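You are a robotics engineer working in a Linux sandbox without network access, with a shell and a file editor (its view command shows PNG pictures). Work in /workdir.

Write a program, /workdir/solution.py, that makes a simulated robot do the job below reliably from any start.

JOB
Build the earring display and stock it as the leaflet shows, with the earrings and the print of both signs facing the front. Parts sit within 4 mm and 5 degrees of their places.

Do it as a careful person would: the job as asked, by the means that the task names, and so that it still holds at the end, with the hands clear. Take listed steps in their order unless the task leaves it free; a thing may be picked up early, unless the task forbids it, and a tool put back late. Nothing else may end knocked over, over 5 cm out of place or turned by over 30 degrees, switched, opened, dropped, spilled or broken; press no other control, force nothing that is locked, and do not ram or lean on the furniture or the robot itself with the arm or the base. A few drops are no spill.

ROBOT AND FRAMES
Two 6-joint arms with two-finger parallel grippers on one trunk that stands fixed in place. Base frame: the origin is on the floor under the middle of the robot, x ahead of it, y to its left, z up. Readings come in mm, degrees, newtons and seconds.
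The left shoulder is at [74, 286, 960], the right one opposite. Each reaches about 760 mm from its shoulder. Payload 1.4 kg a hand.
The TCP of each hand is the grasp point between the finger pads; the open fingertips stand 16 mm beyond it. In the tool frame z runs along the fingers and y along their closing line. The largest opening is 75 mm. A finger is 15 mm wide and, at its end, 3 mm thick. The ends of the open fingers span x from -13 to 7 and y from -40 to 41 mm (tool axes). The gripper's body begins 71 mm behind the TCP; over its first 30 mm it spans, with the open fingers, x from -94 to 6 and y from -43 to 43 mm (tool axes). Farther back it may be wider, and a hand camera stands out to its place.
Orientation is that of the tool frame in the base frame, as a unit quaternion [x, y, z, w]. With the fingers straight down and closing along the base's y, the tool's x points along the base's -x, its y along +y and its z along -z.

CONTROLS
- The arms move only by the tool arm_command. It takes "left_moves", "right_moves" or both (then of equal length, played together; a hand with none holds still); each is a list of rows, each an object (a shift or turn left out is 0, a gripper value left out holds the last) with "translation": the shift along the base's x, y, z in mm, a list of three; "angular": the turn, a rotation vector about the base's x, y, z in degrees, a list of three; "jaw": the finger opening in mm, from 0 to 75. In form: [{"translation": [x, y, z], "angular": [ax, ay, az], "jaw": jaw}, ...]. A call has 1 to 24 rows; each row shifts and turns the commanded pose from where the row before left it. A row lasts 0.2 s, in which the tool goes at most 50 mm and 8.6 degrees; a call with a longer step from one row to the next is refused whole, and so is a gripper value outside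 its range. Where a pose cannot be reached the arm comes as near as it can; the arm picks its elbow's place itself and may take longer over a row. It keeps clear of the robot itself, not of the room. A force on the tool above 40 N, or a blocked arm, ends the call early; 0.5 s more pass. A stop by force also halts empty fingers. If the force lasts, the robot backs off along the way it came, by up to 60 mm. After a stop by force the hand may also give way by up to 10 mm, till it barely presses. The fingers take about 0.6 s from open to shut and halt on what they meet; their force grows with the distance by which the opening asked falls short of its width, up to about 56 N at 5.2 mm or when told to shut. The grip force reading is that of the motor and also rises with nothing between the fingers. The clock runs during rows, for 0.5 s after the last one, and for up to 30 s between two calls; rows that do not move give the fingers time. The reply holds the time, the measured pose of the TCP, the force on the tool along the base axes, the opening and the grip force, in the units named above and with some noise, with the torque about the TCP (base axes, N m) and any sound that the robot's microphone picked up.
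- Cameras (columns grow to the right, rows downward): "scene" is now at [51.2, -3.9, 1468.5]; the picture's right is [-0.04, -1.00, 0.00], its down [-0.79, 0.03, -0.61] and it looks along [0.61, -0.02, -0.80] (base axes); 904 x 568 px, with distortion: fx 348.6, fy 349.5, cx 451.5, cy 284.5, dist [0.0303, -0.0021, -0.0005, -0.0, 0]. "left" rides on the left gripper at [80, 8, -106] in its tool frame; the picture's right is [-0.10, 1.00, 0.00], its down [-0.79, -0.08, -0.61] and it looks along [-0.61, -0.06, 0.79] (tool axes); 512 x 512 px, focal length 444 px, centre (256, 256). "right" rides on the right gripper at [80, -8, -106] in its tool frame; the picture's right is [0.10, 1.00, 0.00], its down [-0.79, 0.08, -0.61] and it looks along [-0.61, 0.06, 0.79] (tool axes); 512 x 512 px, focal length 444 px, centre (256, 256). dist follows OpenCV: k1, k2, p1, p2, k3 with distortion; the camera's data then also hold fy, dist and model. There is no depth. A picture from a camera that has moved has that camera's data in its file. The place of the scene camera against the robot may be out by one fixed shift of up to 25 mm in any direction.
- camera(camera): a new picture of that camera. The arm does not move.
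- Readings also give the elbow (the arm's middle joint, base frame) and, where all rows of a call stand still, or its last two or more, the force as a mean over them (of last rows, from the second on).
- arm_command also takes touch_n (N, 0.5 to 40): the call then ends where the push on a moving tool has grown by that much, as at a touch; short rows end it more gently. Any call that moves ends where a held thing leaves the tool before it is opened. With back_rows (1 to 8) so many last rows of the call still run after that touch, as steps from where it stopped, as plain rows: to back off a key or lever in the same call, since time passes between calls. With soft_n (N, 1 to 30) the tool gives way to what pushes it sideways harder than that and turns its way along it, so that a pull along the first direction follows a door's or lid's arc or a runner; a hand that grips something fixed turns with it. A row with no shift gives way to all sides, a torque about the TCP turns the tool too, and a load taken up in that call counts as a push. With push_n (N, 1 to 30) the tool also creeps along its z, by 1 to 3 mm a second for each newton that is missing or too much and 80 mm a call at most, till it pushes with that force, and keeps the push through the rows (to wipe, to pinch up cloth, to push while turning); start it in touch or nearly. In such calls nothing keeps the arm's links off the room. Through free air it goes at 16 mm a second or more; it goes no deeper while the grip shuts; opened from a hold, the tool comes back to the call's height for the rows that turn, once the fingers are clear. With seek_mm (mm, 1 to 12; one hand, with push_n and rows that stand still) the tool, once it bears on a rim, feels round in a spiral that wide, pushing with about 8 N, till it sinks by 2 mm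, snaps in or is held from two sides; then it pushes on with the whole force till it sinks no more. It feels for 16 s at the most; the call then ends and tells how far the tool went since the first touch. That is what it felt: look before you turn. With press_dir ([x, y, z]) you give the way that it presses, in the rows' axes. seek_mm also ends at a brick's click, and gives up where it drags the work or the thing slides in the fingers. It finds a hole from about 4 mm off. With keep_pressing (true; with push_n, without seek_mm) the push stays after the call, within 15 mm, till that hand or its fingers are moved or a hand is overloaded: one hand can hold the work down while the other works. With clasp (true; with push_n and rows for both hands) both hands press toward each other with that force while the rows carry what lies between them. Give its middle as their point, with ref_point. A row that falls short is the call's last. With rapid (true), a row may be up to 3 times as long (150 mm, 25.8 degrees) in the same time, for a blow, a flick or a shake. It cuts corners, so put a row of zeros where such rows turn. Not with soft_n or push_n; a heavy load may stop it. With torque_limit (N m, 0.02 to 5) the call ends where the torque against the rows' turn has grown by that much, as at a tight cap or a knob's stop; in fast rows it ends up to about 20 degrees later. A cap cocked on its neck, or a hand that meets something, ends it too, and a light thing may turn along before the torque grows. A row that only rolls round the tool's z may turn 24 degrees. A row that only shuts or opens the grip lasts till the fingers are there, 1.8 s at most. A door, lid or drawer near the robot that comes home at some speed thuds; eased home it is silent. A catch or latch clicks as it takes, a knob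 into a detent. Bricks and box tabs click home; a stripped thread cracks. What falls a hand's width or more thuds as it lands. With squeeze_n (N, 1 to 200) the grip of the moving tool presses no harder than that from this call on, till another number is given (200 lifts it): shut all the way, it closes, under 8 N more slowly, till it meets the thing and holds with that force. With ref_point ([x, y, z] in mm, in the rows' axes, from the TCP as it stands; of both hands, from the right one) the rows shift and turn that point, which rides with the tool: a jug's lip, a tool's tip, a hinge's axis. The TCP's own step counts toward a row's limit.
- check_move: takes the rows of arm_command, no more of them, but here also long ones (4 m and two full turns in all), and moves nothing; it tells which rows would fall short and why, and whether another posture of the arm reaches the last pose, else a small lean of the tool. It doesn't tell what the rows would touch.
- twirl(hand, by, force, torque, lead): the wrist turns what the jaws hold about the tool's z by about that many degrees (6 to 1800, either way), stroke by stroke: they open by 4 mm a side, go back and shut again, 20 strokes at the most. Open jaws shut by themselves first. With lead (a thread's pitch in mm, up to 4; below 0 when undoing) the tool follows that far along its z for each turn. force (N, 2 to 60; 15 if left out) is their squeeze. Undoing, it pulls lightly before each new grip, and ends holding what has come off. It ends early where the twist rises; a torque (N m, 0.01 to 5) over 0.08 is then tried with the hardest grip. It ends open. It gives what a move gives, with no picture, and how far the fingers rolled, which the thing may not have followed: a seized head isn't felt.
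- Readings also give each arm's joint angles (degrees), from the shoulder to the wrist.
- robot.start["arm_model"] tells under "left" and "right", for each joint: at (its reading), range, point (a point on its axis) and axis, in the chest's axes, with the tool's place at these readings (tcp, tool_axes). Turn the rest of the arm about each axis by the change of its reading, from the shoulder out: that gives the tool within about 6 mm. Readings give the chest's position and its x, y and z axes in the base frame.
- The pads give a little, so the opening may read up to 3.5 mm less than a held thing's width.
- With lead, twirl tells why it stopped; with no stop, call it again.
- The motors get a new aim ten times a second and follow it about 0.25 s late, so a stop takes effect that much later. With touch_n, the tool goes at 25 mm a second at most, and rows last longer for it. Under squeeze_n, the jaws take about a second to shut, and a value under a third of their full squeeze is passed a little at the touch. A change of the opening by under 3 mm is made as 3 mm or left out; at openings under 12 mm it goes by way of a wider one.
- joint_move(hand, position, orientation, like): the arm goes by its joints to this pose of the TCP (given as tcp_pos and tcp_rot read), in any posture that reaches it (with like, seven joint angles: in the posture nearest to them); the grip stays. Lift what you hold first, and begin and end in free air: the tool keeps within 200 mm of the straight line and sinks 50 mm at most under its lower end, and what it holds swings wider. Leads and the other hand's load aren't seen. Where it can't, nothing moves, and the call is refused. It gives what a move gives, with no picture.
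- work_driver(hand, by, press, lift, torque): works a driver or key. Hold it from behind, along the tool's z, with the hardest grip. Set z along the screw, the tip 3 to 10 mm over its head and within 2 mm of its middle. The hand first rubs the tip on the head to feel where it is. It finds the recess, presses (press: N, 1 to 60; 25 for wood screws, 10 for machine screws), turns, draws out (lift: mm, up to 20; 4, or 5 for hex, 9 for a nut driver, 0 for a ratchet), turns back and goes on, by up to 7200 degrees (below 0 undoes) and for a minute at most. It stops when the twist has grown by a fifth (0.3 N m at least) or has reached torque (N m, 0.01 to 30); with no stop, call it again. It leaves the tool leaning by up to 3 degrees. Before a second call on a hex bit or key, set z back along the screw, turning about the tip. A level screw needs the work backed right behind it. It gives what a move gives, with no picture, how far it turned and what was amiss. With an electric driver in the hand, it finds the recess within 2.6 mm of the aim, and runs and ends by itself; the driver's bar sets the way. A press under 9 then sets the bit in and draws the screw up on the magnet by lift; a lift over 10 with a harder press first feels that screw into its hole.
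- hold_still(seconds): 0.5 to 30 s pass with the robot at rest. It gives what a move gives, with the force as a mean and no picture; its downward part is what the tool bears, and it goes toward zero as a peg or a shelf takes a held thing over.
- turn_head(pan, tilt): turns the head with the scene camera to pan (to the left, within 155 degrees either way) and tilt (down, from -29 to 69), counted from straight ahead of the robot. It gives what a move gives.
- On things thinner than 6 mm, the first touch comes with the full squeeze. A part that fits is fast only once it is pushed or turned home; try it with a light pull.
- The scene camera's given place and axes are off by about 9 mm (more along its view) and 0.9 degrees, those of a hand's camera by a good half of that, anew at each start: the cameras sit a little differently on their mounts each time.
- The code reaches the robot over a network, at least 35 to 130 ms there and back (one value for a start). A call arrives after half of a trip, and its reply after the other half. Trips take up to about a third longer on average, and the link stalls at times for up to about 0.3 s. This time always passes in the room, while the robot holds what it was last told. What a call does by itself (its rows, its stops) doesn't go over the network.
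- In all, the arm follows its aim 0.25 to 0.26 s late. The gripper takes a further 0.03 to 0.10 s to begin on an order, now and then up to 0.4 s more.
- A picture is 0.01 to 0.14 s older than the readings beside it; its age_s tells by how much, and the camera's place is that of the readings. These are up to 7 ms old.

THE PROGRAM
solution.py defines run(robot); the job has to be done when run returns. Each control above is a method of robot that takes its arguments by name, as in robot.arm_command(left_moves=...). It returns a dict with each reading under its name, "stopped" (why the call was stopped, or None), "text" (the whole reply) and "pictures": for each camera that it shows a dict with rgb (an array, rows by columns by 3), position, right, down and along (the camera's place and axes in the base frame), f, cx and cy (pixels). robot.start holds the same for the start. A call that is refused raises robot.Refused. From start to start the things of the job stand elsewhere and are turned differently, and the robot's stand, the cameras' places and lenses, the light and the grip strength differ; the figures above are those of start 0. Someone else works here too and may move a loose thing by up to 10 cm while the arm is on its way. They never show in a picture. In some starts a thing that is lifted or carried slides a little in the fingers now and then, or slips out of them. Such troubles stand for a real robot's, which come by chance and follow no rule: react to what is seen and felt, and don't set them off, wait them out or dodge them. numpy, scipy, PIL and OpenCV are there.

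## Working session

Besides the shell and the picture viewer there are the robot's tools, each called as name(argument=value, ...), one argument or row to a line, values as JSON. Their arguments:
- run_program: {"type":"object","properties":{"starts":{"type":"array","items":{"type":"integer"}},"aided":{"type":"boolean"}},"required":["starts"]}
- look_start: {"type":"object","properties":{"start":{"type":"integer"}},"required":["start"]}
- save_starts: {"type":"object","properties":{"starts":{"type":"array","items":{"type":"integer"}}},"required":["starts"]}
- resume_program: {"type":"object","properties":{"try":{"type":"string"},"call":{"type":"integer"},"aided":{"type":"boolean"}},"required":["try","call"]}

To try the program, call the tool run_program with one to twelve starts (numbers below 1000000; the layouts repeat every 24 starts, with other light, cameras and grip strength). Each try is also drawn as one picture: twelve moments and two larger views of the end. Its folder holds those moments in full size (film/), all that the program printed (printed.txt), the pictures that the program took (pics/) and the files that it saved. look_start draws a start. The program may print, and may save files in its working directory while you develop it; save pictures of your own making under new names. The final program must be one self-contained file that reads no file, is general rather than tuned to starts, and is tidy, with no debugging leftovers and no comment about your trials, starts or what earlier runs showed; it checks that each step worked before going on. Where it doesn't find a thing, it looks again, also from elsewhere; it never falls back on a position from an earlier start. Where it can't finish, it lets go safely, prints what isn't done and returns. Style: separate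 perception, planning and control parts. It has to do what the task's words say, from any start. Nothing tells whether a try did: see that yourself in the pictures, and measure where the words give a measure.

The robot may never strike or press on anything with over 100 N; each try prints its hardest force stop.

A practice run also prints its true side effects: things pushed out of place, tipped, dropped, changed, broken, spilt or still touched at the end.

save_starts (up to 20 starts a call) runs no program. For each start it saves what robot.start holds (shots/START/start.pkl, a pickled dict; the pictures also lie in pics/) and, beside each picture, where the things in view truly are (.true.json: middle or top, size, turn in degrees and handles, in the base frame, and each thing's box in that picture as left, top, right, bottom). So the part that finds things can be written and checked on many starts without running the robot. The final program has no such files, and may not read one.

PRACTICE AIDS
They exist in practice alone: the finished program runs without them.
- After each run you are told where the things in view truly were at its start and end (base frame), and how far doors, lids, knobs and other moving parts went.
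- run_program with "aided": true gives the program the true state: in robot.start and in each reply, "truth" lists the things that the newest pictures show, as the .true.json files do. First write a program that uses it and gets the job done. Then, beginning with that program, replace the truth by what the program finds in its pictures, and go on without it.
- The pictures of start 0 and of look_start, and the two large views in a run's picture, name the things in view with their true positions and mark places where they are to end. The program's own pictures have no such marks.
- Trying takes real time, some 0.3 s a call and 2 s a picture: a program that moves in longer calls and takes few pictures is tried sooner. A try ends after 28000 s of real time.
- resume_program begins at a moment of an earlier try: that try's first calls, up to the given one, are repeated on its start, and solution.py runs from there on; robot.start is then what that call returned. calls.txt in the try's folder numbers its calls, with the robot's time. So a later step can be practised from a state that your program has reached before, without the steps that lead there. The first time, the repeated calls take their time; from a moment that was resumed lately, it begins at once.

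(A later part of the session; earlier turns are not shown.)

run_program(
  starts=[38,47,36],
  aided=true,
)

```text
start 38: the program ran to its end; ended at 1918 s after 1344 calls; force stops 0; side effects: none; picture: runs/035_start38/film.png
truly, at the start (base frame, mm): display base middle [604.0, -4.0, 750.0], turned -95.0 degrees; stepped side middle [676.0, 258.0, 851.0], turned -102.0 degrees; stepped side middle [659.0, 180.0, 851.0], turned -102.0 degrees; display shelf middle [379.0, 299.0, 746.0], turned 78.0 degrees; display shelf middle [518.0, 291.0, 746.0], turned -95.0 degrees; display shelf middle [434.0, 71.0, 746.0], turned -92.0 degrees; pink earring card middle [551.0, -290.0, 774.0], turned -89.0 degrees; teal earring card middle [479.0, -204.0, 774.0], turned -89.0 degrees; white earring card middle [553.0, -377.0, 774.0], turned -89.0 degrees; pink earring card middle [483.0, -378.0, 774.0], turned -89.0 degrees; teal earring card middle [549.0, -203.0, 774.0], turned -89.0 degrees; white earring card middle [481.0, -291.0, 774.0], turned -89.0 degrees; header sign middle [693.0, -287.0, 766.0], turned -89.0 degrees; price sign middle [623.0, -288.0, 765.0], turned -89.0 degrees; floor fan vanes middle [487.0, -666.0, 990.0], turned to 0.0 degrees (shut 0.0, open 180.0)
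truly, at the end (base frame, mm): display base middle [408.0, -22.0, 750.0], turned -92.0 degrees; stepped side middle [428.0, 63.0, 855.0], turned -92.0 degrees; stepped side middle [422.0, -107.0, 855.0], turned -92.0 degrees; display shelf middle [457.0, -23.0, 870.0], turned -92.0 degrees; display shelf middle [373.0, -21.0, 786.0], turned 88.0 degrees; display shelf middle [416.0, -22.0, 828.0], turned -92.0 degrees; pink earring card middle [372.0, 17.0, 813.0], turned -92.0 degrees; teal earring card middle [456.0, 14.0, 897.0], turned -92.0 degrees; white earring card middle [415.0, 16.0, 855.0], turned -92.0 degrees; pink earring card middle [412.0, -59.0, 855.0], turned -92.0 degrees; teal earring card middle [370.0, -58.0, 813.0], turned -92.0 degrees; white earring card middle [454.0, -60.0, 897.0], turned -92.0 degrees; header sign middle [487.0, -24.0, 958.0], turned -92.0 degrees; price sign middle [328.0, -20.0, 769.0], turned -92.0 degrees; candle lid middle [450.0, 535.0, 748.0], turned -90.0 degrees; candle lid middle [450.0, 620.0, 748.0], turned -90.0 degrees
truly, parts that move: floor fan vanes turns from 0 (shut) to 180 (open) degrees: 0 at the start, 0 to 0 on the way, 0 at the end
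Setback: stopped in row 4 (left hand): the held thing left the tool; the commanded pose is now the measured one.
The shelf 2 has slipped out of the hand.

start 47: the program ran to its end; ended at 675 s after 488 calls; force stops 0; side effects: none; picture: runs/035_start47/film.png
truly, at the start (base frame, mm): display base middle [577.0, 64.0, 750.0], turned 162.0 degrees; stepped side middle [647.0, 375.0, 851.0], turned -115.0 degrees; stepped side middle [614.0, 303.0, 851.0], turned -115.0 degrees; display shelf middle [392.0, 360.0, 746.0], turned -87.0 degrees; display shelf middle [487.0, 348.0, 746.0], turned -88.0 degrees; display shelf middle [376.0, 101.0, 746.0], turned -97.0 degrees; pink earring card middle [506.0, -226.0, 774.0], turned -88.0 degrees; teal earring card middle [434.0, -141.0, 774.0], turned -88.0 degrees; white earring card middle [509.0, -313.0, 774.0], turned -88.0 degrees; pink earring card middle [439.0, -314.0, 774.0], turned -88.0 degrees; teal earring card middle [504.0, -139.0, 774.0], turned -88.0 degrees; white earring card middle [436.0, -227.0, 774.0], turned -88.0 degrees; header sign middle [648.0, -222.0, 766.0], turned -88.0 degrees; price sign middle [578.0, -224.0, 765.0], turned -88.0 degrees; floor fan vanes middle [487.0, -616.0, 990.0], turned to 0.0 degrees (shut 0.0, open 180.0); card rest middle [543.0, -225.0, 749.0], turned -88.0 degrees
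truly, at the end (base frame, mm): display base middle [398.0, 36.0, 750.0], turned -91.0 degrees; stepped side middle [416.0, 121.0, 855.0], turned -91.0 degrees; stepped side middle [413.0, -49.0, 855.0], turned -91.0 degrees; display shelf middle [405.0, 35.0, 828.0], turned 89.0 degrees; display shelf middle [363.0, 36.0, 786.0], turned 89.0 degrees; display shelf middle [447.0, 35.0, 870.0], turned 89.0 degrees; pink earring card middle [404.0, -228.0, 774.0], turned -89.0 degrees; teal earring card middle [443.0, 72.0, 897.0], turned -91.0 degrees; white earring card middle [363.0, -2.0, 813.0], turned -91.0 degrees; pink earring card middle [400.0, -2.0, 855.0], turned -91.0 degrees; teal earring card middle [402.0, -142.0, 774.0], turned -89.0 degrees; white earring card middle [442.0, -2.0, 897.0], turned -91.0 degrees; header sign middle [547.0, -227.0, 766.0], turned -89.0 degrees; price sign middle [476.0, -228.0, 765.0], turned -89.0 degrees; card rest middle [441.0, -228.0, 749.0], turned -89.0 degrees; floor fan vanes middle [487.0, -616.0, 990.0], turned to 0.0 degrees (shut 0.0, open 180.0)
truly, parts that move: floor fan vanes turns from 0 (shut) to 180 (open) degrees: 0 at the start, 0 to 0 on the way, 0 at the end
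Setback: the base has slipped out of the hand.
Setback: no grip on the card 6 is in reach.
Setback: no grip on the card 6 is in reach.
Setback: no grip on the card 6 is in reach.
Setback: no grip on the card 6 is in reach.
The display is not finished: no grip on the card 6 is in reach.

start 36: the program ran to its end; ended at 1838 s after 1338 calls; force stops 0; side effects: none; picture: runs/035_start36/film.png
truly, at the start (base frame, mm): display base middle [521.0, 106.0, 750.0], turned 103.0 degrees; stepped side middle [709.0, 374.0, 851.0], turned -99.0 degrees; stepped side middle [696.0, 295.0, 851.0], turned -99.0 degrees; display shelf middle [365.0, 371.0, 746.0], turned -91.0 degrees; display shelf middle [445.0, 395.0, 746.0], turned -105.0 degrees; display shelf middle [357.0, 47.0, 746.0], turned 90.0 degrees; pink earring card middle [501.0, -196.0, 774.0], turned -92.0 degrees; teal earring card middle [433.0, -107.0, 774.0], turned -92.0 degrees; white earring card middle [498.0, -283.0, 774.0], turned -92.0 degrees; pink earring card middle [428.0, -281.0, 774.0], turned -92.0 degrees; teal earring card middle [503.0, -109.0, 774.0], turned -92.0 degrees; white earring card middle [431.0, -194.0, 774.0], turned -92.0 degrees; header sign middle [642.0, -201.0, 766.0], turned -92.0 degrees; price sign middle [572.0, -198.0, 765.0], turned -92.0 degrees; card rest middle [537.0, -197.0, 749.0], turned -92.0 degrees; floor fan vanes middle [487.0, -566.0, 990.0], turned to 0.0 degrees (shut 0.0, open 180.0)
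truly, at the end (base frame, mm): display base middle [393.0, 73.0, 750.0], turned -94.0 degrees; stepped side middle [414.0, 157.0, 855.0], turned -94.0 degrees; stepped side middle [404.0, -13.0, 855.0], turned -94.0 degrees; display shelf middle [442.0, 70.0, 870.0], turned 86.0 degrees; display shelf middle [399.0, 73.0, 828.0], turned 86.0 degrees; display shelf middle [357.0, 75.0, 786.0], turned 86.0 degrees; pink earring card middle [357.0, 111.0, 813.0], turned -94.0 degrees; teal earring card middle [442.0, 107.0, 897.0], turned -94.0 degrees; white earring card middle [399.0, 110.0, 855.0], turned -94.0 degrees; pink earring card middle [394.0, 36.0, 855.0], turned -94.0 degrees; teal earring card middle [352.0, 38.0, 813.0], turned -94.0 degrees; white earring card middle [437.0, 33.0, 897.0], turned -94.0 degrees; header sign middle [471.0, 67.0, 958.0], turned -94.0 degrees; price sign middle [313.0, 78.0, 769.0], turned -94.0 degrees; floor fan vanes middle [487.0, -566.0, 990.0], turned to 0.0 degrees (shut 0.0, open 180.0); candle lid middle [450.0, 635.0, 748.0], turned -90.0 degrees
truly, parts that move: floor fan vanes turns from 0 (shut) to 180 (open) degrees: 0 at the start, 0 to 0 on the way, 0 at the end
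Setback: some cards keep leaning.
```

```bash
cd /workdir/runs; ls -d 035*; cat 035_start47/printed.txt; grep -n "" 035_start47/say.txt | tail -60 | cut -c1-220
```

```text
035_start36
035_start38
035_start47
Setback: the base has slipped out of the hand.
Setback: no grip on the card 6 is in reach.
Setback: no grip on the card 6 is in reach.
Setback: no grip on the card 6 is in reach.
Setback: no grip on the card 6 is in reach.
The display is not finished: no grip on the card 6 is in reach.
75:287 held 35.40 [-1.2,0.,1.8,0.,-0.3,0.1]
76:294     high [2.3,1.,38.8] [3.4,0.5,57.4] [-4.2,6.3,0.4] lean [0.1,0.]
77:297     hover [2.6,-0.8,16.5] [3.9,-1.6,35.2] [-4.4,6.3,0.5] lean [0.1,0.1]
78:300     land [1.2,1.,12.3] [2.5,0.5,32.] [-3.6,6.6,0.4] lean [0.,-0.]
79:303     sweep [-0.4,-1.,3.6] [0.9,-1.8,19.2] [-4.6,5.3,0.5] lean [0.1,0.3]
80:306     hover [-0.3,-0.,1.6] [2.,1.1,15.1] [-4.4,4.5,-0.2] lean [0.6,1.4]
81:309     land [0.2,0.2,5.5] [1.8,1.2,12.4] [-4.,2.4,-0.2] lean [0.6,1.2]
82:312     sweep [-0.,-0.2,1.4] [0.7,-0.2,1.3] [-3.8,-0.,-0.] lean [1.7,2.]
83:315     upright [-0.1,-1.1,2.6] [0.6,-0.2,1.5] [-3.9,-0.3,-0.3] lean [1.5,1.8]
84:318     upright [-0.2,-0.7,2.5] [0.5,-0.2,1.4] [-3.8,-0.4,-0.2] lean [0.3,0.5]
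85:323     DONE [-0.2,-0.4,0.3] [0.5,0.1,0.2] [0.1,-0.,-0.2] 0.03 T[447,35,870]/89/0
86:323 INSTALL card 2 right 4.25 1 [4.1,0.,62.1] [-0.3,-0.,-1.]
87:330 close 34.00 [-0.8,-1.,-0.2,-0.,0.1,-0.2]
88:334 held 1.00 [-0.7,0.,1.9,-0.1,-1.,-0.1]
89:338     high [-10.6,2.,35.9] [-9.3,1.6,48.] [0.2,12.7,0.3] lean [-0.2,0.3]
90:341     hover [-3.3,1.,16.5] [-2.3,1.2,27.2] [0.1,11.2,-0.2] lean [0.3,0.2]
91:344     land [-6.1,-0.9,8.4] [-5.1,-0.9,18.9] [0.2,11.,-0.] lean [0.3,0.2]
92:347     sweep [-4.,-0.4,2.3] [-3.,-0.6,12.7] [-0.7,10.9,0.3] lean [0.4,0.2]
93:350     sink [-4.8,-0.4,0.3] [-3.4,-0.5,12.8] [0.,13.1,0.1] lean [0.4,0.2]
94:353     level [1.2,-0.3,-0.2] [1.2,-0.2,-0.1] [0.,0.,-0.1] lean [0.3,0.]
95:358     DONE T[443,-3,897]/-91/6
96:358 INSTALL card 1 right 4.86 1 [7.9,0.,61.9] [-0.5,-0.,-0.8]
97:368 close 34.00 [1.3,0.7,-0.2,-0.1,0.2,-0.1]
98:372 held 1.00 [3.2,-0.,2.3,-0.1,0.5,0.]
99:376     high [-5.4,1.2,33.] [-4.4,1.6,43.4] [-0.8,10.9,-0.4] lean [0.5,0.3]
100:379     hover [-2.4,3.,14.7] [-1.4,3.3,25.] [0.2,10.8,-0.3] lean [0.5,0.3]
101:382     land [-4.9,-0.6,4.6] [-3.9,-0.5,15.] [-0.4,10.9,-0.] lean [0.6,0.2]
102:385     sink [-4.6,-0.6,0.5] [-3.1,-0.5,13.5] [-0.1,13.7,0.] lean [0.6,0.1]
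103:388     level [0.9,-0.2,0.4] [0.9,-0.2,0.2] [-0.1,-0.2,0.] lean [0.7,0.4]
104:393     DONE T[444,71,897]/-91/6
105:393 INSTALL card 3 right 4.46 1 [2.1,0.,61.7] [-0.1,-0.,-1.]
106:399 close 18.00 [1.,-0.9,0.4,-0.2,0.1,0.1]
107:403 held 1.00 [1.2,0.,1.3,0.,0.2,-0.]
108:407     high [-5.1,0.9,34.] [-4.2,1.,44.2] [-0.2,10.8,-0.1] lean [0.3,-0.3]
109:410     hover [-6.1,-1.5,13.2] [-5.,-1.7,23.9] [-0.4,11.3,0.3] lean [0.2,-0.2]
110:413     land [-6.4,-0.2,1.2] [-5.3,-0.6,11.9] [-0.5,11.1,0.5] lean [0.2,-0.2]
111:416     sink [-4.9,-0.2,0.5] [-3.5,-0.3,13.2] [0.,13.3,0.2] lean [0.3,0.]
112:419     level [1.1,0.2,0.] [1.2,0.3,0.4] [-0.,0.4,-0.1] lean [0.3,-0.]
113:424     DONE T[400,-2,855]/-91/6
114:424 DRAW card 5 right 1.25 [0.,0.,61.] [0.,0.,-1.]
115:434 close 34.00 [-0.5,-0.8,-0.4,-0.2,-0.1,-0.1]
116:438    slide [-37.2,-0.,0.1] lag [-4.6,0.1,1.3] F 5.00 slip [-0.9,-0.5,0.1] 1.00
117:441    slide [-34.4,0.1,1.4] lag [0.9,-0.5,1.5] F 6.15 slip [0.2,0.4,0.] 1.00
118:444    slide [-36.3,-0.6,1.6] lag [-2.8,0.4,1.4] F 5.93 slip [-0.4,-0.3,0.] 1.00
119:446 STAGE
120:446 INSTALL card 6 right 2.82 1 [0.,0.,61.] [0.,0.,-1.]
121:453 close 34.00 [1.6,-1.1,-1.7,0.2,0.,0.3]
122:457 held 1.00 [0.9,-0.1,-0.3,-0.1,0.2,-0.1]
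123:461     high [-6.8,-0.5,33.8] [-5.9,-0.6,43.8] [-0.2,10.5,0.1] lean [-0.,0.]
124:464     hover [-6.3,1.4,16.6] [-5.2,1.3,27.4] [-0.,11.4,0.1] lean [0.1,-0.5]
125:467     land [-5.1,-0.3,2.2] [-4.1,-0.7,12.5] [-0.2,10.8,0.4] lean [0.1,-0.5]
126:470     sink [-5.4,-0.2,0.4] [-3.7,-0.5,13.8] [-0.,14.1,0.3] lean [0.1,-0.6]
127:473     level [1.2,-0.,0.1] [1.2,-0.1,-0.2] [0.5,-0.3,0.1] lean [0.2,-0.]
128:478     DONE T[363,-2,813]/-91/6
129:Setback: no grip on the card 6 is in reach.
130:Setback: no grip on the card 6 is in reach.
131:Setback: no grip on the card 6 is in reach.
132:Setback: no grip on the card 6 is in reach.
133:The display is not finished: no grip on the card 6 is in reach.
134:end t=675
```

```bash
cd /workdir/dev; cat src/j_job.py
```

```text
# ======================================================================================
# The job
# ======================================================================================

HEAD_TURNS = ((0, 54), (-14, 48), (16, 58))
AWKWARD = 12.


class Job:
    """The leaflet's steps in their order.  After a setback the hands draw back and the table is surveyed anew."""

    def __init__(self, robot):
        self.rig = Rig(robot)
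        self.belief, self.hands = self.rig.belief, Hands(self.rig)
        self.sliding = Sliding(self.hands)
        self.picture = self.bench = self.rest_home = self.workplace = None
        self.seats, self.drawn = [], False

    def run(self):
        self.rig.park_both()
        self.survey()
        for hand in HANDS:
            self.attempt(self.calibrate, hand)
        self.mark_out()
        self.rest_home = self.belief.spot('card rest')
        colours = self.picture.card_colours()
        self.attempt(self.place_base, seats_in_order(self.belief, colours), tries=12)
        self.seats = seats_in_order(self.belief, colours)
        for seat in self.seats:
            self.attempt(self.install, seat)
        self.attempt(self.return_rest)
        self.attempt(self.tidy_cards, tries=2)

    def attempt(self, step, *subjects, tries=4):
        for left in reversed(range(tries)):
            try:
                return step(*subjects)
            except Setback as setback:
                print(f'Setback: {setback}.')
                if not left:
                    raise
                self.recover()

    def recover(self):
        for hand in HANDS:
            self.hands.check_hold(hand)
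            if self.rig.arms[hand].jaw == 0 and not self.belief.riders(hand):
                self.rig.arms[hand].set_jaw(self.rig.arms[hand].opening + JAW_PLAY)
            self.hands.back_out(hand)
        for hand in HANDS:
            self.hands.park(hand)
        self.survey()

    def survey(self):
        for pan, tilt in HEAD_TURNS:
            self.picture = Survey(self.belief, self.rig.scene(pan, tilt))
            missing = self.picture.locate()
            if not missing:
                return self.bench or self.mark_out()
        raise Setback(f'not found: {", ".join(missing)}')

    def mark_out(self):
        self.bench = self.picture.bench()
        self.hands.fence = self.bench.fence

    def calibrate(self, hand):
        """Learns where a hand's camera sits from its fingers, and the arm's errors from the things on the table."""
        hands, belief, arm = self.hands, self.belief, self.rig.arms[hand]
        hands.visit(hand, belief.world('base')[:3, 3], ['base'], lambda later: later.sensitivity(hand, 'base'), near=300)
        for jaw in (25, 50, WIDE_OPEN):
            arm.set_jaw(jaw)
            view = self.rig.view(hand)
            belief.adopt(Fit(belief, lambda guess: dots_of_fingers(guess, view)).belief)
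        if not hands.look([hand], *LOOSE_THINGS):
            raise Setback(f'the {hand} camera does not find the base')
        hands.say('calibrated', hand, belief.offset[hand], gap(MOUNT[hand], belief.local[hand + ' camera']))
        hands.park(hand)

    def place_base(self, seats):
        """Step 1: the base comes to where both arms reach all its seats, facing the front."""
        belief = self.belief
        for hand in HANDS:
            for name in belief.riders(hand):
                self.hands.lay_down(name, hand, self.parking[name])
        path = slide_path(belief, self.bench, choose_workplace(belief, self.bench, seats))
        self.hands.say('WORKPLACE', path[0], path[-1], len(path))
        for name in SHELVES:
            if in_the_way(belief, name, belief.spot(name), path) > 0:
                self.set_aside(name, path)
        self.sliding.move_base(path)
        self.workplace = belief.spot('base')

    def set_aside(self, name, path, suits=lambda belief: True):
        """Lays a shelf down elsewhere."""
        hands, belief = self.hands, self.belief
        for spot in parking_spots(belief, self.bench, name, path):
            for spot in (spot, spot + (0, 0, 180)):
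                cost, hand, grip = choose_grip(belief, hands.fence, name, [belief.on_table(spot)])
                if np.isfinite(cost) and suits(belief.moved(name, spot)):
                    hands.say('PARK', name, belief.spot(name), spot, hand, cost)
                    self.parking = {name: spot}
                    hands.pick(name, hand, grip)
                    return hands.lay_down(name, hand, spot)
        raise Setback(f'no place to put the {name} aside')

    def grip_cost(self, belief, seat):
        """The cost of the best grip for a seat; a shelf is taken to lie whichever way round suits better."""
        cost = seat.best_grip(belief, self.bench.fence)[0]
        if seat.kind == 'shelf':
            belief.swap_ends(seat.name)
            other = seat.best_grip(belief, self.bench.fence)[0]
            if other < cost:
                return other
            belief.swap_ends(seat.name)
        return cost

    def install(self, seat):
        """Fetches a part, unless it is in a hand already, and puts it in its seat."""
        hands, belief = self.hands, self.belief
        if belief.parent[seat.name] not in HANDS:
            if not belief.riders('base') and length(stride(belief.spot('base'), self.workplace)) > 20:
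                self.place_base(self.seats)
            self.bring_within_reach(seat)
            cost, hand, grip = seat.best_grip(belief, hands.fence)
            if not np.isfinite(cost):
                raise Setback(f'no grip on the {seat.name} is in reach')
            hands.say('INSTALL', seat.name, hand, cost, seat.end, grip[:3, 3], grip[:3, 2])
            hands.pick(seat.name, hand, grip, 0 if seat.holds(belief) else LIFT)
        Fitting(hands, belief.parent[seat.name], seat).run()

    def bring_within_reach(self, seat):
        """Where no one grip suits both a part's place and its seat, the part is moved on the way."""
        belief = self.belief
        awkward = self.grip_cost(belief, seat) > AWKWARD
        if belief.parent[seat.name] == 'card rest' and not self.drawn and (awkward or seat.name == handle_of_rest(belief)):
            spot = choose_drawn_spot(belief, self.bench, self.seats[-1])
            if length(stride(belief.spot('card rest'), spot)) > 10:
                self.sliding.draw_rest(spot)
            self.drawn, awkward = True, self.grip_cost(belief, seat) > AWKWARD
        if awkward and seat.kind == 'shelf':
            self.set_aside(seat.name, belief.spot('base')[None], lambda later: self.grip_cost(later, seat) < AWKWARD)
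            self.grip_cost(belief, seat)
        elif awkward and seat.kind == 'card' and seat is not self.seats[-4] and belief.parent[seat.name] == 'card rest':
            self.hands.say('STAGE')
            self.install(slot_seat(seat.name, self.seats[-4].parent, CARD_X, 0, 11))

    def return_rest(self):
        for _ in range(4):
            back = carry(inverse(flat(self.belief.spot('card rest'))), np.r_[self.rest_home[:2], 0])[1]
            if back < 20:
                return
            self.sliding.push_rest(spot_of(self.belief.world('card rest') @ shift(y=back)))
        raise Setback('the card rest does not go back')

    def leaning_cards(self):
        """Looks over the cards on the display and names those that do not clearly stand upright."""
        hands, belief, leans = self.hands, self.belief, dict.fromkeys(CARDS)
        for hand in HANDS:
            unclear = [card for card in CARDS if leans[card] is None]
            if unclear:
                unsettle_display(belief, hands.filled, .5)
                later = belief.copy()
                for card in unclear:
                    later.loosen(card, (0, 0, 0, 4, 0, 0))
                hands.visit(hand, np.mean([belief.world(card)[:3, 3] for card in unclear], axis=0) + 30 * Z,
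                            steady_family(belief, 'base') + unclear,
                            lambda guess: np.array([guess.sensitivity(card, guess.parent[card])[3] for card in unclear]),
                            belief=later, near=200)
                if hands.look([hand], 'base'):
                    leans.update({card: card_lean(belief, hands.views, card) for card in unclear})
        hands.say('LEANS', [lean and round(float(lean), 1) for lean in leans.values()], [hands.truth(card)[-2:] for card in CARDS])
        return {card: lean or 0 for card, lean in leans.items() if lean is None or abs(lean) > LEAN_ALLOWED}

    def stand_up(self, card):
        cost, hand, fork = choose_fork(self.belief, self.bench.fence, card)
        self.hands.say('STAND', card, hand, cost, fork[:3, 3], fork[:3, 2])
        if np.isfinite(cost):
            Righting(self.hands, card, hand, fork).run()

    def tidy_cards(self):
        """The cards have play in their slots, and any touch on the display may tip them; so they are stood up last."""
        for _ in range(5):
            leans = self.leaning_cards()
            if not leans:
                return
            for card in sorted(leans, key=lambda card: (leans[card] < 0, -self.belief.world(card)[2, 3])):
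                self.stand_up(card)
        raise Setback('some cards keep leaning')


def run(robot):
    job = Job(robot)
    try:
        job.run()
    except Setback as setback:
        print(f'The display is not finished: {setback}.')
    with contextlib.suppress(Setback):
        job.recover()
```

```bash
cd /workdir/dev; cat src/h_skills.py
```

```text
# ======================================================================================
# Control: looking, picking and fitting
# ======================================================================================


class Hands:
    """The two arms at work: one handles a part while the other one's camera watches."""

    def __init__(self, rig):
        self.rig, self.belief, self.arms = rig, rig.belief, rig.arms
        self.fence, self.views, self.filled = None, [], []

    def space(self, hand, **options):
        return Space(self.belief, hand, self.fence, **options)

    def park(self, hand):
        arm = self.arms[hand]
        if travel(arm.joints, PARKED[hand]) > 40:
            arm.follow(route(self.space(hand), arm.joints, PARKED[hand], arm.opening))

    def go(self, hand, q, jaw=None):
        """Takes an arm to a posture, to stand there with a given opening; the other arm makes way if need be."""
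        arm = self.arms[hand]
        if jaw is not None and jaw < arm.jaw:
            self.back_out(hand)
            arm.set_jaw(jaw, squeeze=15)
        if self.space(hand).room_to_other_arm(q[None], arm.opening)[0] < 25:
            self.park(OTHER[hand])
        try:
            path = route(self.space(hand), arm.joints, q, arm.opening)
        except NoWay:
            self.park(OTHER[hand])
            path = route(self.space(hand), arm.joints, q, arm.opening)
        arm.follow(path)
        if jaw not in (None, arm.jaw):
            arm.set_jaw(jaw)

    def look(self, cameras, *subjects, plausible=lambda belief: True, least=.35):
        """Corrects the belief by a picture from each camera, if they show the subjects about where they are expected."""
        names = list(dict.fromkeys(name for subject in subjects for name in steady_family(self.belief, subject)))
        self.views = views = [self.rig.view(hand) for hand in cameras]
        fit = best_fit(self.belief, views, names, [*cameras, *subjects], plausible)
        good = fit.share() > least and all(fit.share(name) > .25 for name in subjects if fit.expected.get(name, 0) > 10)
        self.note(views, fit, subjects, good)
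        if good:
            self.belief.adopt(fit.belief)
        return good

    def note(self, *args):
        pass

    def close_on(self, name, hand, grip):
        """Brings the open jaws round a thing, guided by the hand's camera, and shuts them."""
        arm, belief = self.arms[hand], self.belief
        jaw = thickness_of(name) + choose_play(self.space(hand, ignore=[name], alone=True), thickness_of(name), belief.world(name) @ grip)
        self.go(hand, arm.posture_for(belief.world(name) @ grip @ shift(z=-STAND_OFF)), jaw)
        for _ in range(3):
            belief.loosen(belief.family(name)[0], lying(2, .8))
            for stand_off in (STAND_OFF - 8, 0):
                if belief.parent[name] in SHELVES:
                    self.lean_of(hand, name)
                if not self.look([hand], name):
                    raise Setback(f'the {name} is not where it was')
                tool = belief.world(name) @ grip @ shift(z=-stand_off)
                arm.glide(tool)
                if gap(tool, belief.world(hand))[2] > -9:
                    arm.settle(tool, tool @ shift(z=8), np.array([1.5, 1.2, 1.2, 1, 1, 1]), 3)
            self.look([hand], name)
            self.say('close', jaw, gap(grip, belief.relative(hand, name)))
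            if gap(grip, belief.relative(hand, name))[2] > -4 and self.grips(hand, name):
                return
            self.withdraw(hand, jaw)
        raise Setback(f'the fingers do not get round the {name}')

    def grips(self, hand, name):
        """Shuts the jaws and tells whether the thing is between them."""
        self.arms[hand].set_jaw(0)
        return max(.5, thickness_of(name) - 2.5) < self.arms[hand].opening < thickness_of(name) + 1.5

    def pick(self, name, hand, grip, lift=LIFT):
        arm, belief = self.arms[hand], self.belief
        self.close_on(name, hand, grip)
        self.take_in_hand(name, hand)
        arm.relax()
        goal = belief.world(name)[2, 3] + lift
        while (short := goal - belief.world(name)[2, 3]) > 9:
            arm.glide(shift(z=min(short, lift)) @ belief.world(hand), 5, free=False)
            self.find_in_hand(name, hand)
            self.say('held', arm.opening, gap(grip, belief.relative(hand, name)))
            goal -= 3

    def find_in_hand(self, name, hand):
        """Sees how a thing sits between the fingers; it may have slid down a long way."""
        belief = self.belief
        held, down = belief.local[name], -belief.world(name)[2, :3]
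        for slide in (0, 10, 20):
            belief.local[name] = held @ pose(slide * down)
            belief.allow_slide(name, 1 + slide / 5)
            if self.look([hand], name, least=.48):
                return
        belief.local[name] = held
        if not self.look([hand], name):
            raise Setback(f'the {name} is not in the hand')

    def take_in_hand(self, name, hand):
        """The closing pads have centred the thing and turned it parallel to themselves."""
        belief = self.belief
        across = X if kind_of(name) == 'side' else Y
        local = belief.relative(name, hand)
        normal = local[:3, :3] @ across
        local = turn(np.cross(normal, Y) * np.sign(normal[1]), 1 / RAD) @ local
        local = shift(y=-local[1, 3]) @ local
        belief.put(name, hand, local, np.zeros(6))
        belief.loosen(name, np.r_[1.2 - 1.05 * across, .2 + across], inverse(local)[:3, 3])

    def watch(self, hand, seat, tools):
        """Brings the other hand's camera to where it tells most about the part over its seat."""
        watcher, postures = self.arms[OTHER[hand]], self.arms[hand].posture_for(np.array(tools))
        names = [seat.name] + steady_family(self.belief, 'base')
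        later = self.belief.copy()
        later.opening[watcher.hand] = WIDE_OPEN
        later.set_joints(hand, later.as_read(hand, postures[-1]))
        later.strain(hand, later.world(seat.name)[:3, 3])
        unsettle_display(later, self.filled, 1.5)
        later = foresee(later, hand, postures[-1], names)[0]
        space = Space(later, watcher.hand, self.fence)
        for q in postures[:-1]:
            space.avoid_other_arm(q)
        for q in ranked_views(space, seat.frame(later)[:3, 3] + Z * seat.depth, names, seat.concern)[:4]:
            with contextlib.suppress(NoWay):
                watcher.follow(route(self.space(watcher.hand), watcher.joints, q, watcher.opening))
                return watcher.jaw == WIDE_OPEN or watcher.set_jaw(WIDE_OPEN)
        raise Setback(f'no view of the place for the {seat.name}')

    def let_go(self, name, hand, parent):
        self.arms[hand].relax()
        self.belief.hand_over(name, parent)
        self.withdraw(hand, thickness_of(name) + JAW_PLAY)

    def withdraw(self, hand, jaw):
        arm = self.arms[hand]
        if jaw != arm.jaw:
            arm.set_jaw(jaw)
        arm.glide(way_out(self.space(hand), self.belief.world(hand), jaw), free=False)

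    def check_hold(self, hand):
        """Forgets the place of a part that is no longer between the fingers."""
        for name in self.belief.riders(hand):
            if not self.grips(hand, name):
                print(f'The {name} has slipped out of the hand.')
                self.say('LOST', name, self.belief.world(name)[:3, 3])
                del self.belief.parent[name]
                if kind_of(name) != 'shelf':
                    raise Setback(f'the {name} is lost')

    def back_out(self, hand):
        """Takes a hand clear of whatever it is near; empty jaws open first."""
        arm, belief = self.arms[hand], self.belief
        for _ in range(2):
            if self.space(hand, alone=True).clearance(arm.joints[None], 0)[0] > 9:
                return
            if belief.riders(hand):
                return arm.glide(shift(z=35) @ belief.world(hand), 4, free=False)
            self.withdraw(hand, arm.jaw)

    def lay_down(self, name, hand, spot):
        """Puts the held thing flat on the table."""
        arm, belief = self.arms[hand], self.belief

        def tool(height):
            return shift(z=height) @ belief.on_table(spot) @ inverse(belief.local[name])

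        self.go(hand, arm.posture_for(tool(30)))
        arm.glide(tool(8))
        arm.bear([tool(height) for height in (6, 4, 2, 0, 0, 0)], -np.outer((0, 0, 0, 1, 2, 2), Z), belief.world(name)[:3, 3])
        self.let_go(name, hand, 'table')
        belief.put(name, 'table', flat(belief.spot(name)), lying(4, 2))
        self.look([hand], name)

    def visit(self, hand, target, names, concern, belief=None, **distances):
        """Takes a hand's camera to a telling view of things."""
        space = Space(belief or self.belief, hand, self.fence, alone=True)
        for q in ranked_views(space, target, names, concern, **distances)[:4]:
            with contextlib.suppress(NoWay):
                return self.go(hand, q)
        raise Setback(f'no view of the {names[0]} is in reach')

    def lean_of(self, hand, card):
        """Takes a picture of a card on the display and tells how it leans."""
        if not self.look([hand], self.belief.parent[card]):
            raise Setback(f'the {self.belief.parent[card]} is not where it was')
        lean = card_lean(self.belief, self.views, card)
        self.say('      lean', card, lean, self.truth(card))
        return lean


def steady_family(belief, name):
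    """A thing's family without the other cards on the display, which may lean any way."""
    return [other for other in belief.family(name) if other == name or belief.parent[other] not in SHELVES]


def unsettle_display(belief, filled, sway):
    """Allows for the play of the parts in the filled seats, and for the frame swaying sideways by so many degrees."""
    together = {}
    for name in ['base'] + belief.riders('base'):
        belief.loosen(name, SHIFTINESS[kind_of(name)])
        if kind_of(name) == 'side':
            together[name] = np.r_[0, 0, 0, Y * sway]
            belief.loosen(name, together[name] / 3)
        elif kind_of(name) in ('shelf', 'header'):
            together[name] = np.r_[X * sway * RAD * belief.local[name][2, 3], 0, 0, 0]
    belief.loosen_together(together)
    for seat in filled:
        if seat.kind != 'card':
            seat.stages()[-1].bind(belief)


PRESS = 2.5
LEAN_LIMIT = .085


class Fitting:
    """Feels a held part into its seat, one end after the other, under the eyes of both hands' cameras."""

    def __init__(self, hands, hand, seat):
        self.hands, self.belief, self.hand, self.arm, self.seat = hands, hands.belief, hand, hands.arms[hand], seat
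        self.force = np.zeros(3)

    def tool_for(self, part):
        return self.seat.placed(self.belief, part) @ inverse(self.belief.local[self.seat.name])

    def miss(self, end):
        return self.seat.miss(self.belief, end)

    def caught(self, end):
        return self.seat.caught(self.belief, end)

    def seated(self):
        return max(self.miss(end)[2] for end in (-1, 1)) < 2.5

    def inspect(self, tag='', sway=1.5):
        seat, belief = self.seat, self.belief
        unsettle_display(belief, self.hands.filled, sway if seat.bridges or seat.kind == 'card' else 0)
        belief.allow_slip(seat.name, 1 if self.force.any() else .2)
        seen = self.hands.look(HANDS, seat.name, *seat.holders, plausible=seat.possible)
        self.hands.say('   ', tag, self.miss(seat.end), self.miss(-seat.end), gap(np.eye(4), seat.part(belief))[3:], 'lean', np.array(
            [gap(np.eye(4), belief.local[n])[4] for n in belief.riders('base') if kind_of(n) == 'side']))
        if not seen:
            raise Setback(f'the {seat.name} is not seen over its place')

    def steer(self, tag, end, *stages):
        """Takes the part through stages of (rows, pose, force at one end), all in the seat's axes, and looks."""
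        seat, belief = self.seat, self.belief
        part, parts, forces = seat.part(belief), [], []
        for rows, next_part, next_force in stages:
            parts += list(between(part, next_part, rows))
            forces += list(np.linspace(self.force, next_force, rows + 1)[1:])
            part, self.force = next_part, next_force
        point = carry(belief.world(seat.name) @ seat.axes, seat.tip(end))
        self.arm.bear([self.tool_for(part) for part in parts], forces @ seat.frame(belief)[:3, :3].T, point)
        self.inspect(tag)

    def run(self):
        seat, hands = self.seat, self.hands
        if not seat.holds(self.belief):
            hands.go(self.hand, self.arm.posture_for(self.tool_for(seat.approach(25))))
        hands.watch(self.hand, seat, [self.tool_for(part) for part in (seat.approach(25), np.eye(4), seat.approach(0))])
        self.belief.allow_slip(seat.name, 3)
        self.belief.allow_slide(seat.name, 3)
        self.inspect('high', .3)
        for self.seat in seat.stages():
            self.enter()
        if seat.bridges:
            self.straighten()
        hands.let_go(seat.name, self.hand, seat.parent)
        self.verify()
        hands.filled.append(seat)

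    def enter(self):
        seat = self.seat
        first, second = seat.end, -seat.end
        tried = {first: 0, second: 0}
        for presses in range(4):
            while not seat.holds(self.belief):
                end = second if self.caught(first) else first
                if tried[end] == 6:
                    self.draw_out()
                    raise Setback(f'the {seat.name} does not catch')
                if end == first or seat.bridges:
                    self.catch(end, tried[end])
                else:
                    self.level()
                tried[end] += 1
            if not self.seated():
                self.press_home(3 + presses)
            if self.seated():
                return
        self.draw_out()
        raise Setback(f'the {seat.name} does not go home')

    def draw_out(self):
        """Lifts the part level out of its seat, so that it takes nothing along."""
        self.arm.glide(self.tool_for(shift(z=self.seat.depth + 8)), 2, free=False)

    def verify(self):
        """Looks at the part once the hand has let go of it."""
        seat, belief, hands = self.seat, self.belief, self.hands
        if seat.kind == 'shelf':
            belief.local[seat.name] = belief.local[seat.name] @ turn(X, -seat.tilt(belief)[0])
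        for _ in range(2):
            belief.loosen(seat.name, [.5, .5, 1, 1, 1, .3])
            unsettle_display(belief, hands.filled, 1.5)
            if seat.kind == 'card' and hands.look(HANDS, seat.parent) and card_lean(belief, hands.views, seat.name) is not None:
                return hands.say('    DONE', hands.truth(seat.name))
            seen = hands.look(HANDS, seat.name, plausible=seat.possible)
            hands.say('    DONE', self.miss(seat.end), self.miss(-seat.end), gap(np.eye(4), seat.part(belief))[3:], frame_lean(belief), hands.truth(seat.name))
            if seen and max(self.miss(end)[2] for end in (-1, 1)) < 3.5 and (seat.kind != 'header' or abs(frame_lean(belief)) < 1.1):
                return
        raise Setback(f'the {seat.name} does not sit right')

    def catch(self, end, attempt):
        """Sets one end down by its place and sweeps it across until it drops in."""
        seat, feels, leads = self.seat, self.seat.feels, end == self.seat.end
        sway = min(LEAN_LIMIT * (seat.ends[0][1][2] + seat.depth), 11) * X * feels
        landing, hover, other_height = seat.landing(seat.end), seat.hover, seat.depth / 2 - 1
        if attempt and not leads:
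            # The end that is in would jam if it lay much lower than this one.
            landing, hover, other_height = landing * ((1, -.5)[attempt % 2], .6, 0), 4, other_height + 2.5

        def at(place, height):
            place = seat.home(self.belief, end) + place + Z * (seat.depth + height)
            return seat.slanted(end, place, *(place[1:] + (0, seat.rise) if leads else (0, other_height)), seat.roll)

        if attempt:
            self.arm.glide(self.tool_for(at(self.miss(end) * (1, 1, 0), hover)), 3, free=False)
        self.force = 0 * Z
        self.arm.glide(self.tool_for(at(landing, hover)), 4, free=leads)
        self.inspect('hover')
        self.steer('land', end, (3, at(landing, 0), 0 * Z), (3, at(landing, -1), -PRESS * Z))
        for effort in (2, 3, 3.5)[:3 if leads else 2]:
            miss = self.miss(end)
            if self.caught(end) or np.abs(miss * feels).max() > 6:
                break
            way, goal = -np.sign(miss) * feels, miss * (1 - feels) * X * (not seat.bridges)
            self.steer('sweep', end, (7, at(goal + way * (1 + sway), -1), effort * way / length(way) - PRESS * Z),
                       (4, at(goal, -1), -PRESS * Z))

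    def level(self):
        """With one corner in the slot: sinks it, slides it to the slot's end and lowers the other corner."""
        seat, end = self.seat, self.seat.end

        def at(x, z, share):
            return seat.slanted(end, np.array([x * end, 0, z]), 0, z + share * max(seat.rise, seat.depth + 4))

        self.steer('sink', end, (3, at(-6, 3, .9), Y - Z), (3, at(-5, 1, 1), -Y - Z), (2, at(-4, 1, 1), -Z))
        along, height = 2.5 * end * X, self.miss(end)[2].clip(0, 3) + 1.5
        self.steer('level', end, (4, at(1.5, height, 1), along), (3, at(1.5, height, .75), along),
                   (3, at(1.5, 1, .5), along - Z + .7 * Y), (3, at(1, 0, .2), .7 * along - Z - .7 * Y), (2, at(0, 0, 0), -2 * Z))

    def press_home(self, force):
        """With both ends caught: lowers the part level, shaking it a little."""
        height = self.seat.part(self.belief)[2, 3]
        self.steer('press', 0, (3, shift(z=height * .8), 0 * Z), (3, shift(z=height * .3), X + Y - force / 2 * Z),
                   (3, shift(), -X - Y - force * Z), (2, shift(), -force * Z))

    def straighten(self):
        """Brings the display's frame upright by the part in the hand."""
        seat = self.seat
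        for _ in range(4):
            off = frame_lean(self.belief) * RAD * (seat.frame(self.belief)[2, 3] - self.belief.world('base')[2, 3])
            if abs(frame_lean(self.belief)) < (.7 if seat.kind == 'header' else 1.2) or abs(off) < 2 and seat.kind == 'shelf':
                return
            self.steer('upright', 0, (4, shift(x=-off) @ seat.part(self.belief), 0 * Z))


LEAN_ALLOWED = 4.1


class Righting:
    """Stands a leaning card up between two fingers, slowly and with no touch on the display.

    A card leans as far as its foot lets it.  Tipped right back, its foot slides to the front of the
    slot; brought forward from there, it comes to rest upright against the slot's front wall.
    """

    def __init__(self, hands, card, hand, fork):
        self.hands, self.belief, self.card, self.hand, self.fork = hands, hands.belief, card, hand, fork
        self.arm, self.slant = hands.arms[hand], FORK_DEPTH * abs(fork[2, 1])

    def place(self):
        return self.belief.world(self.belief.parent[self.card]) @ upright(self.belief, self.card)

    def lean(self):
        return self.hands.lean_of(self.hand, self.card)

    def offset(self):
        """How far behind the upright card's top the middle between the fingers lies."""
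        top = SHAPES['card'].size[2] - FORK_DEPTH / 2
        return carry(inverse(self.place()) @ self.belief.world(self.hand) @ inverse(self.fork), top * Z)[1]

    def forced(self, way):
        """The least lean to one side that the finger on the other side forces; at the top, a millimetre makes a degree."""
        return way * self.offset() - (self.arm.opening - self.slant - thickness_of(self.card)) / 2

    def set_gap(self, width):
        self.arm.set_jaw(width + self.slant, squeeze=5)

    def creep(self, back):
        self.arm.creep(back * self.place()[:3, 1])

    def straddle(self):
        self.hands.go(self.hand, self.arm.posture_for(shift(z=STAND_OFF) @ self.place() @ self.fork), FORK_OPEN + self.slant)
        unsettle_display(self.belief, self.hands.filled, .5)
        for height in (FORK_DEPTH + 7, 0):
            self.lean()
            tool = shift(z=height) @ self.place() @ self.fork
            self.arm.glide(tool, 4)
            self.arm.settle(tool, tool @ shift(z=TIP), np.array([5, 1.5, 2.5, 3, 3, 2]), 4)
            self.arm.relax()

    def run(self):
        self.straddle()
        for attempt in range(3):
            lean = self.lean()
            if lean is not None and abs(lean) < LEAN_ALLOWED or lean is None and attempt:
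                break
            for _ in range(2):
                if abs(miss := -.75 * (lean or 0) - self.offset()) > .6:
                    self.creep(miss)
            self.set_gap(FORK_NARROW)
            self.push(1, 4.5)
            self.push(-1, -1 + .5 * attempt)
            self.hands.rig.wait(1.5)
            self.lean()
            self.set_gap(FORK_OPEN)
            self.hands.say('      open')
        self.arm.glide(shift(z=STAND_OFF) @ self.belief.world(self.hand), 4)

    def push(self, way, goal):
        """Pushes the card's top to the back (1) or the front (-1) until it leans to that side by the goal."""
        for _ in range(14):
            lean = self.lean()
            self.hands.say('      pushed', self.forced(way))
            if self.forced(way) > goal or lean is not None and -way * lean > goal:
                return
            self.creep(way * np.clip(goal - 3.5 - self.forced(way), 1, 3.5))


def frame_lean(belief):
    return np.mean([gap(np.eye(4), belief.local[name])[4] for name in SIDES if belief.parent[name] == 'base'])
```

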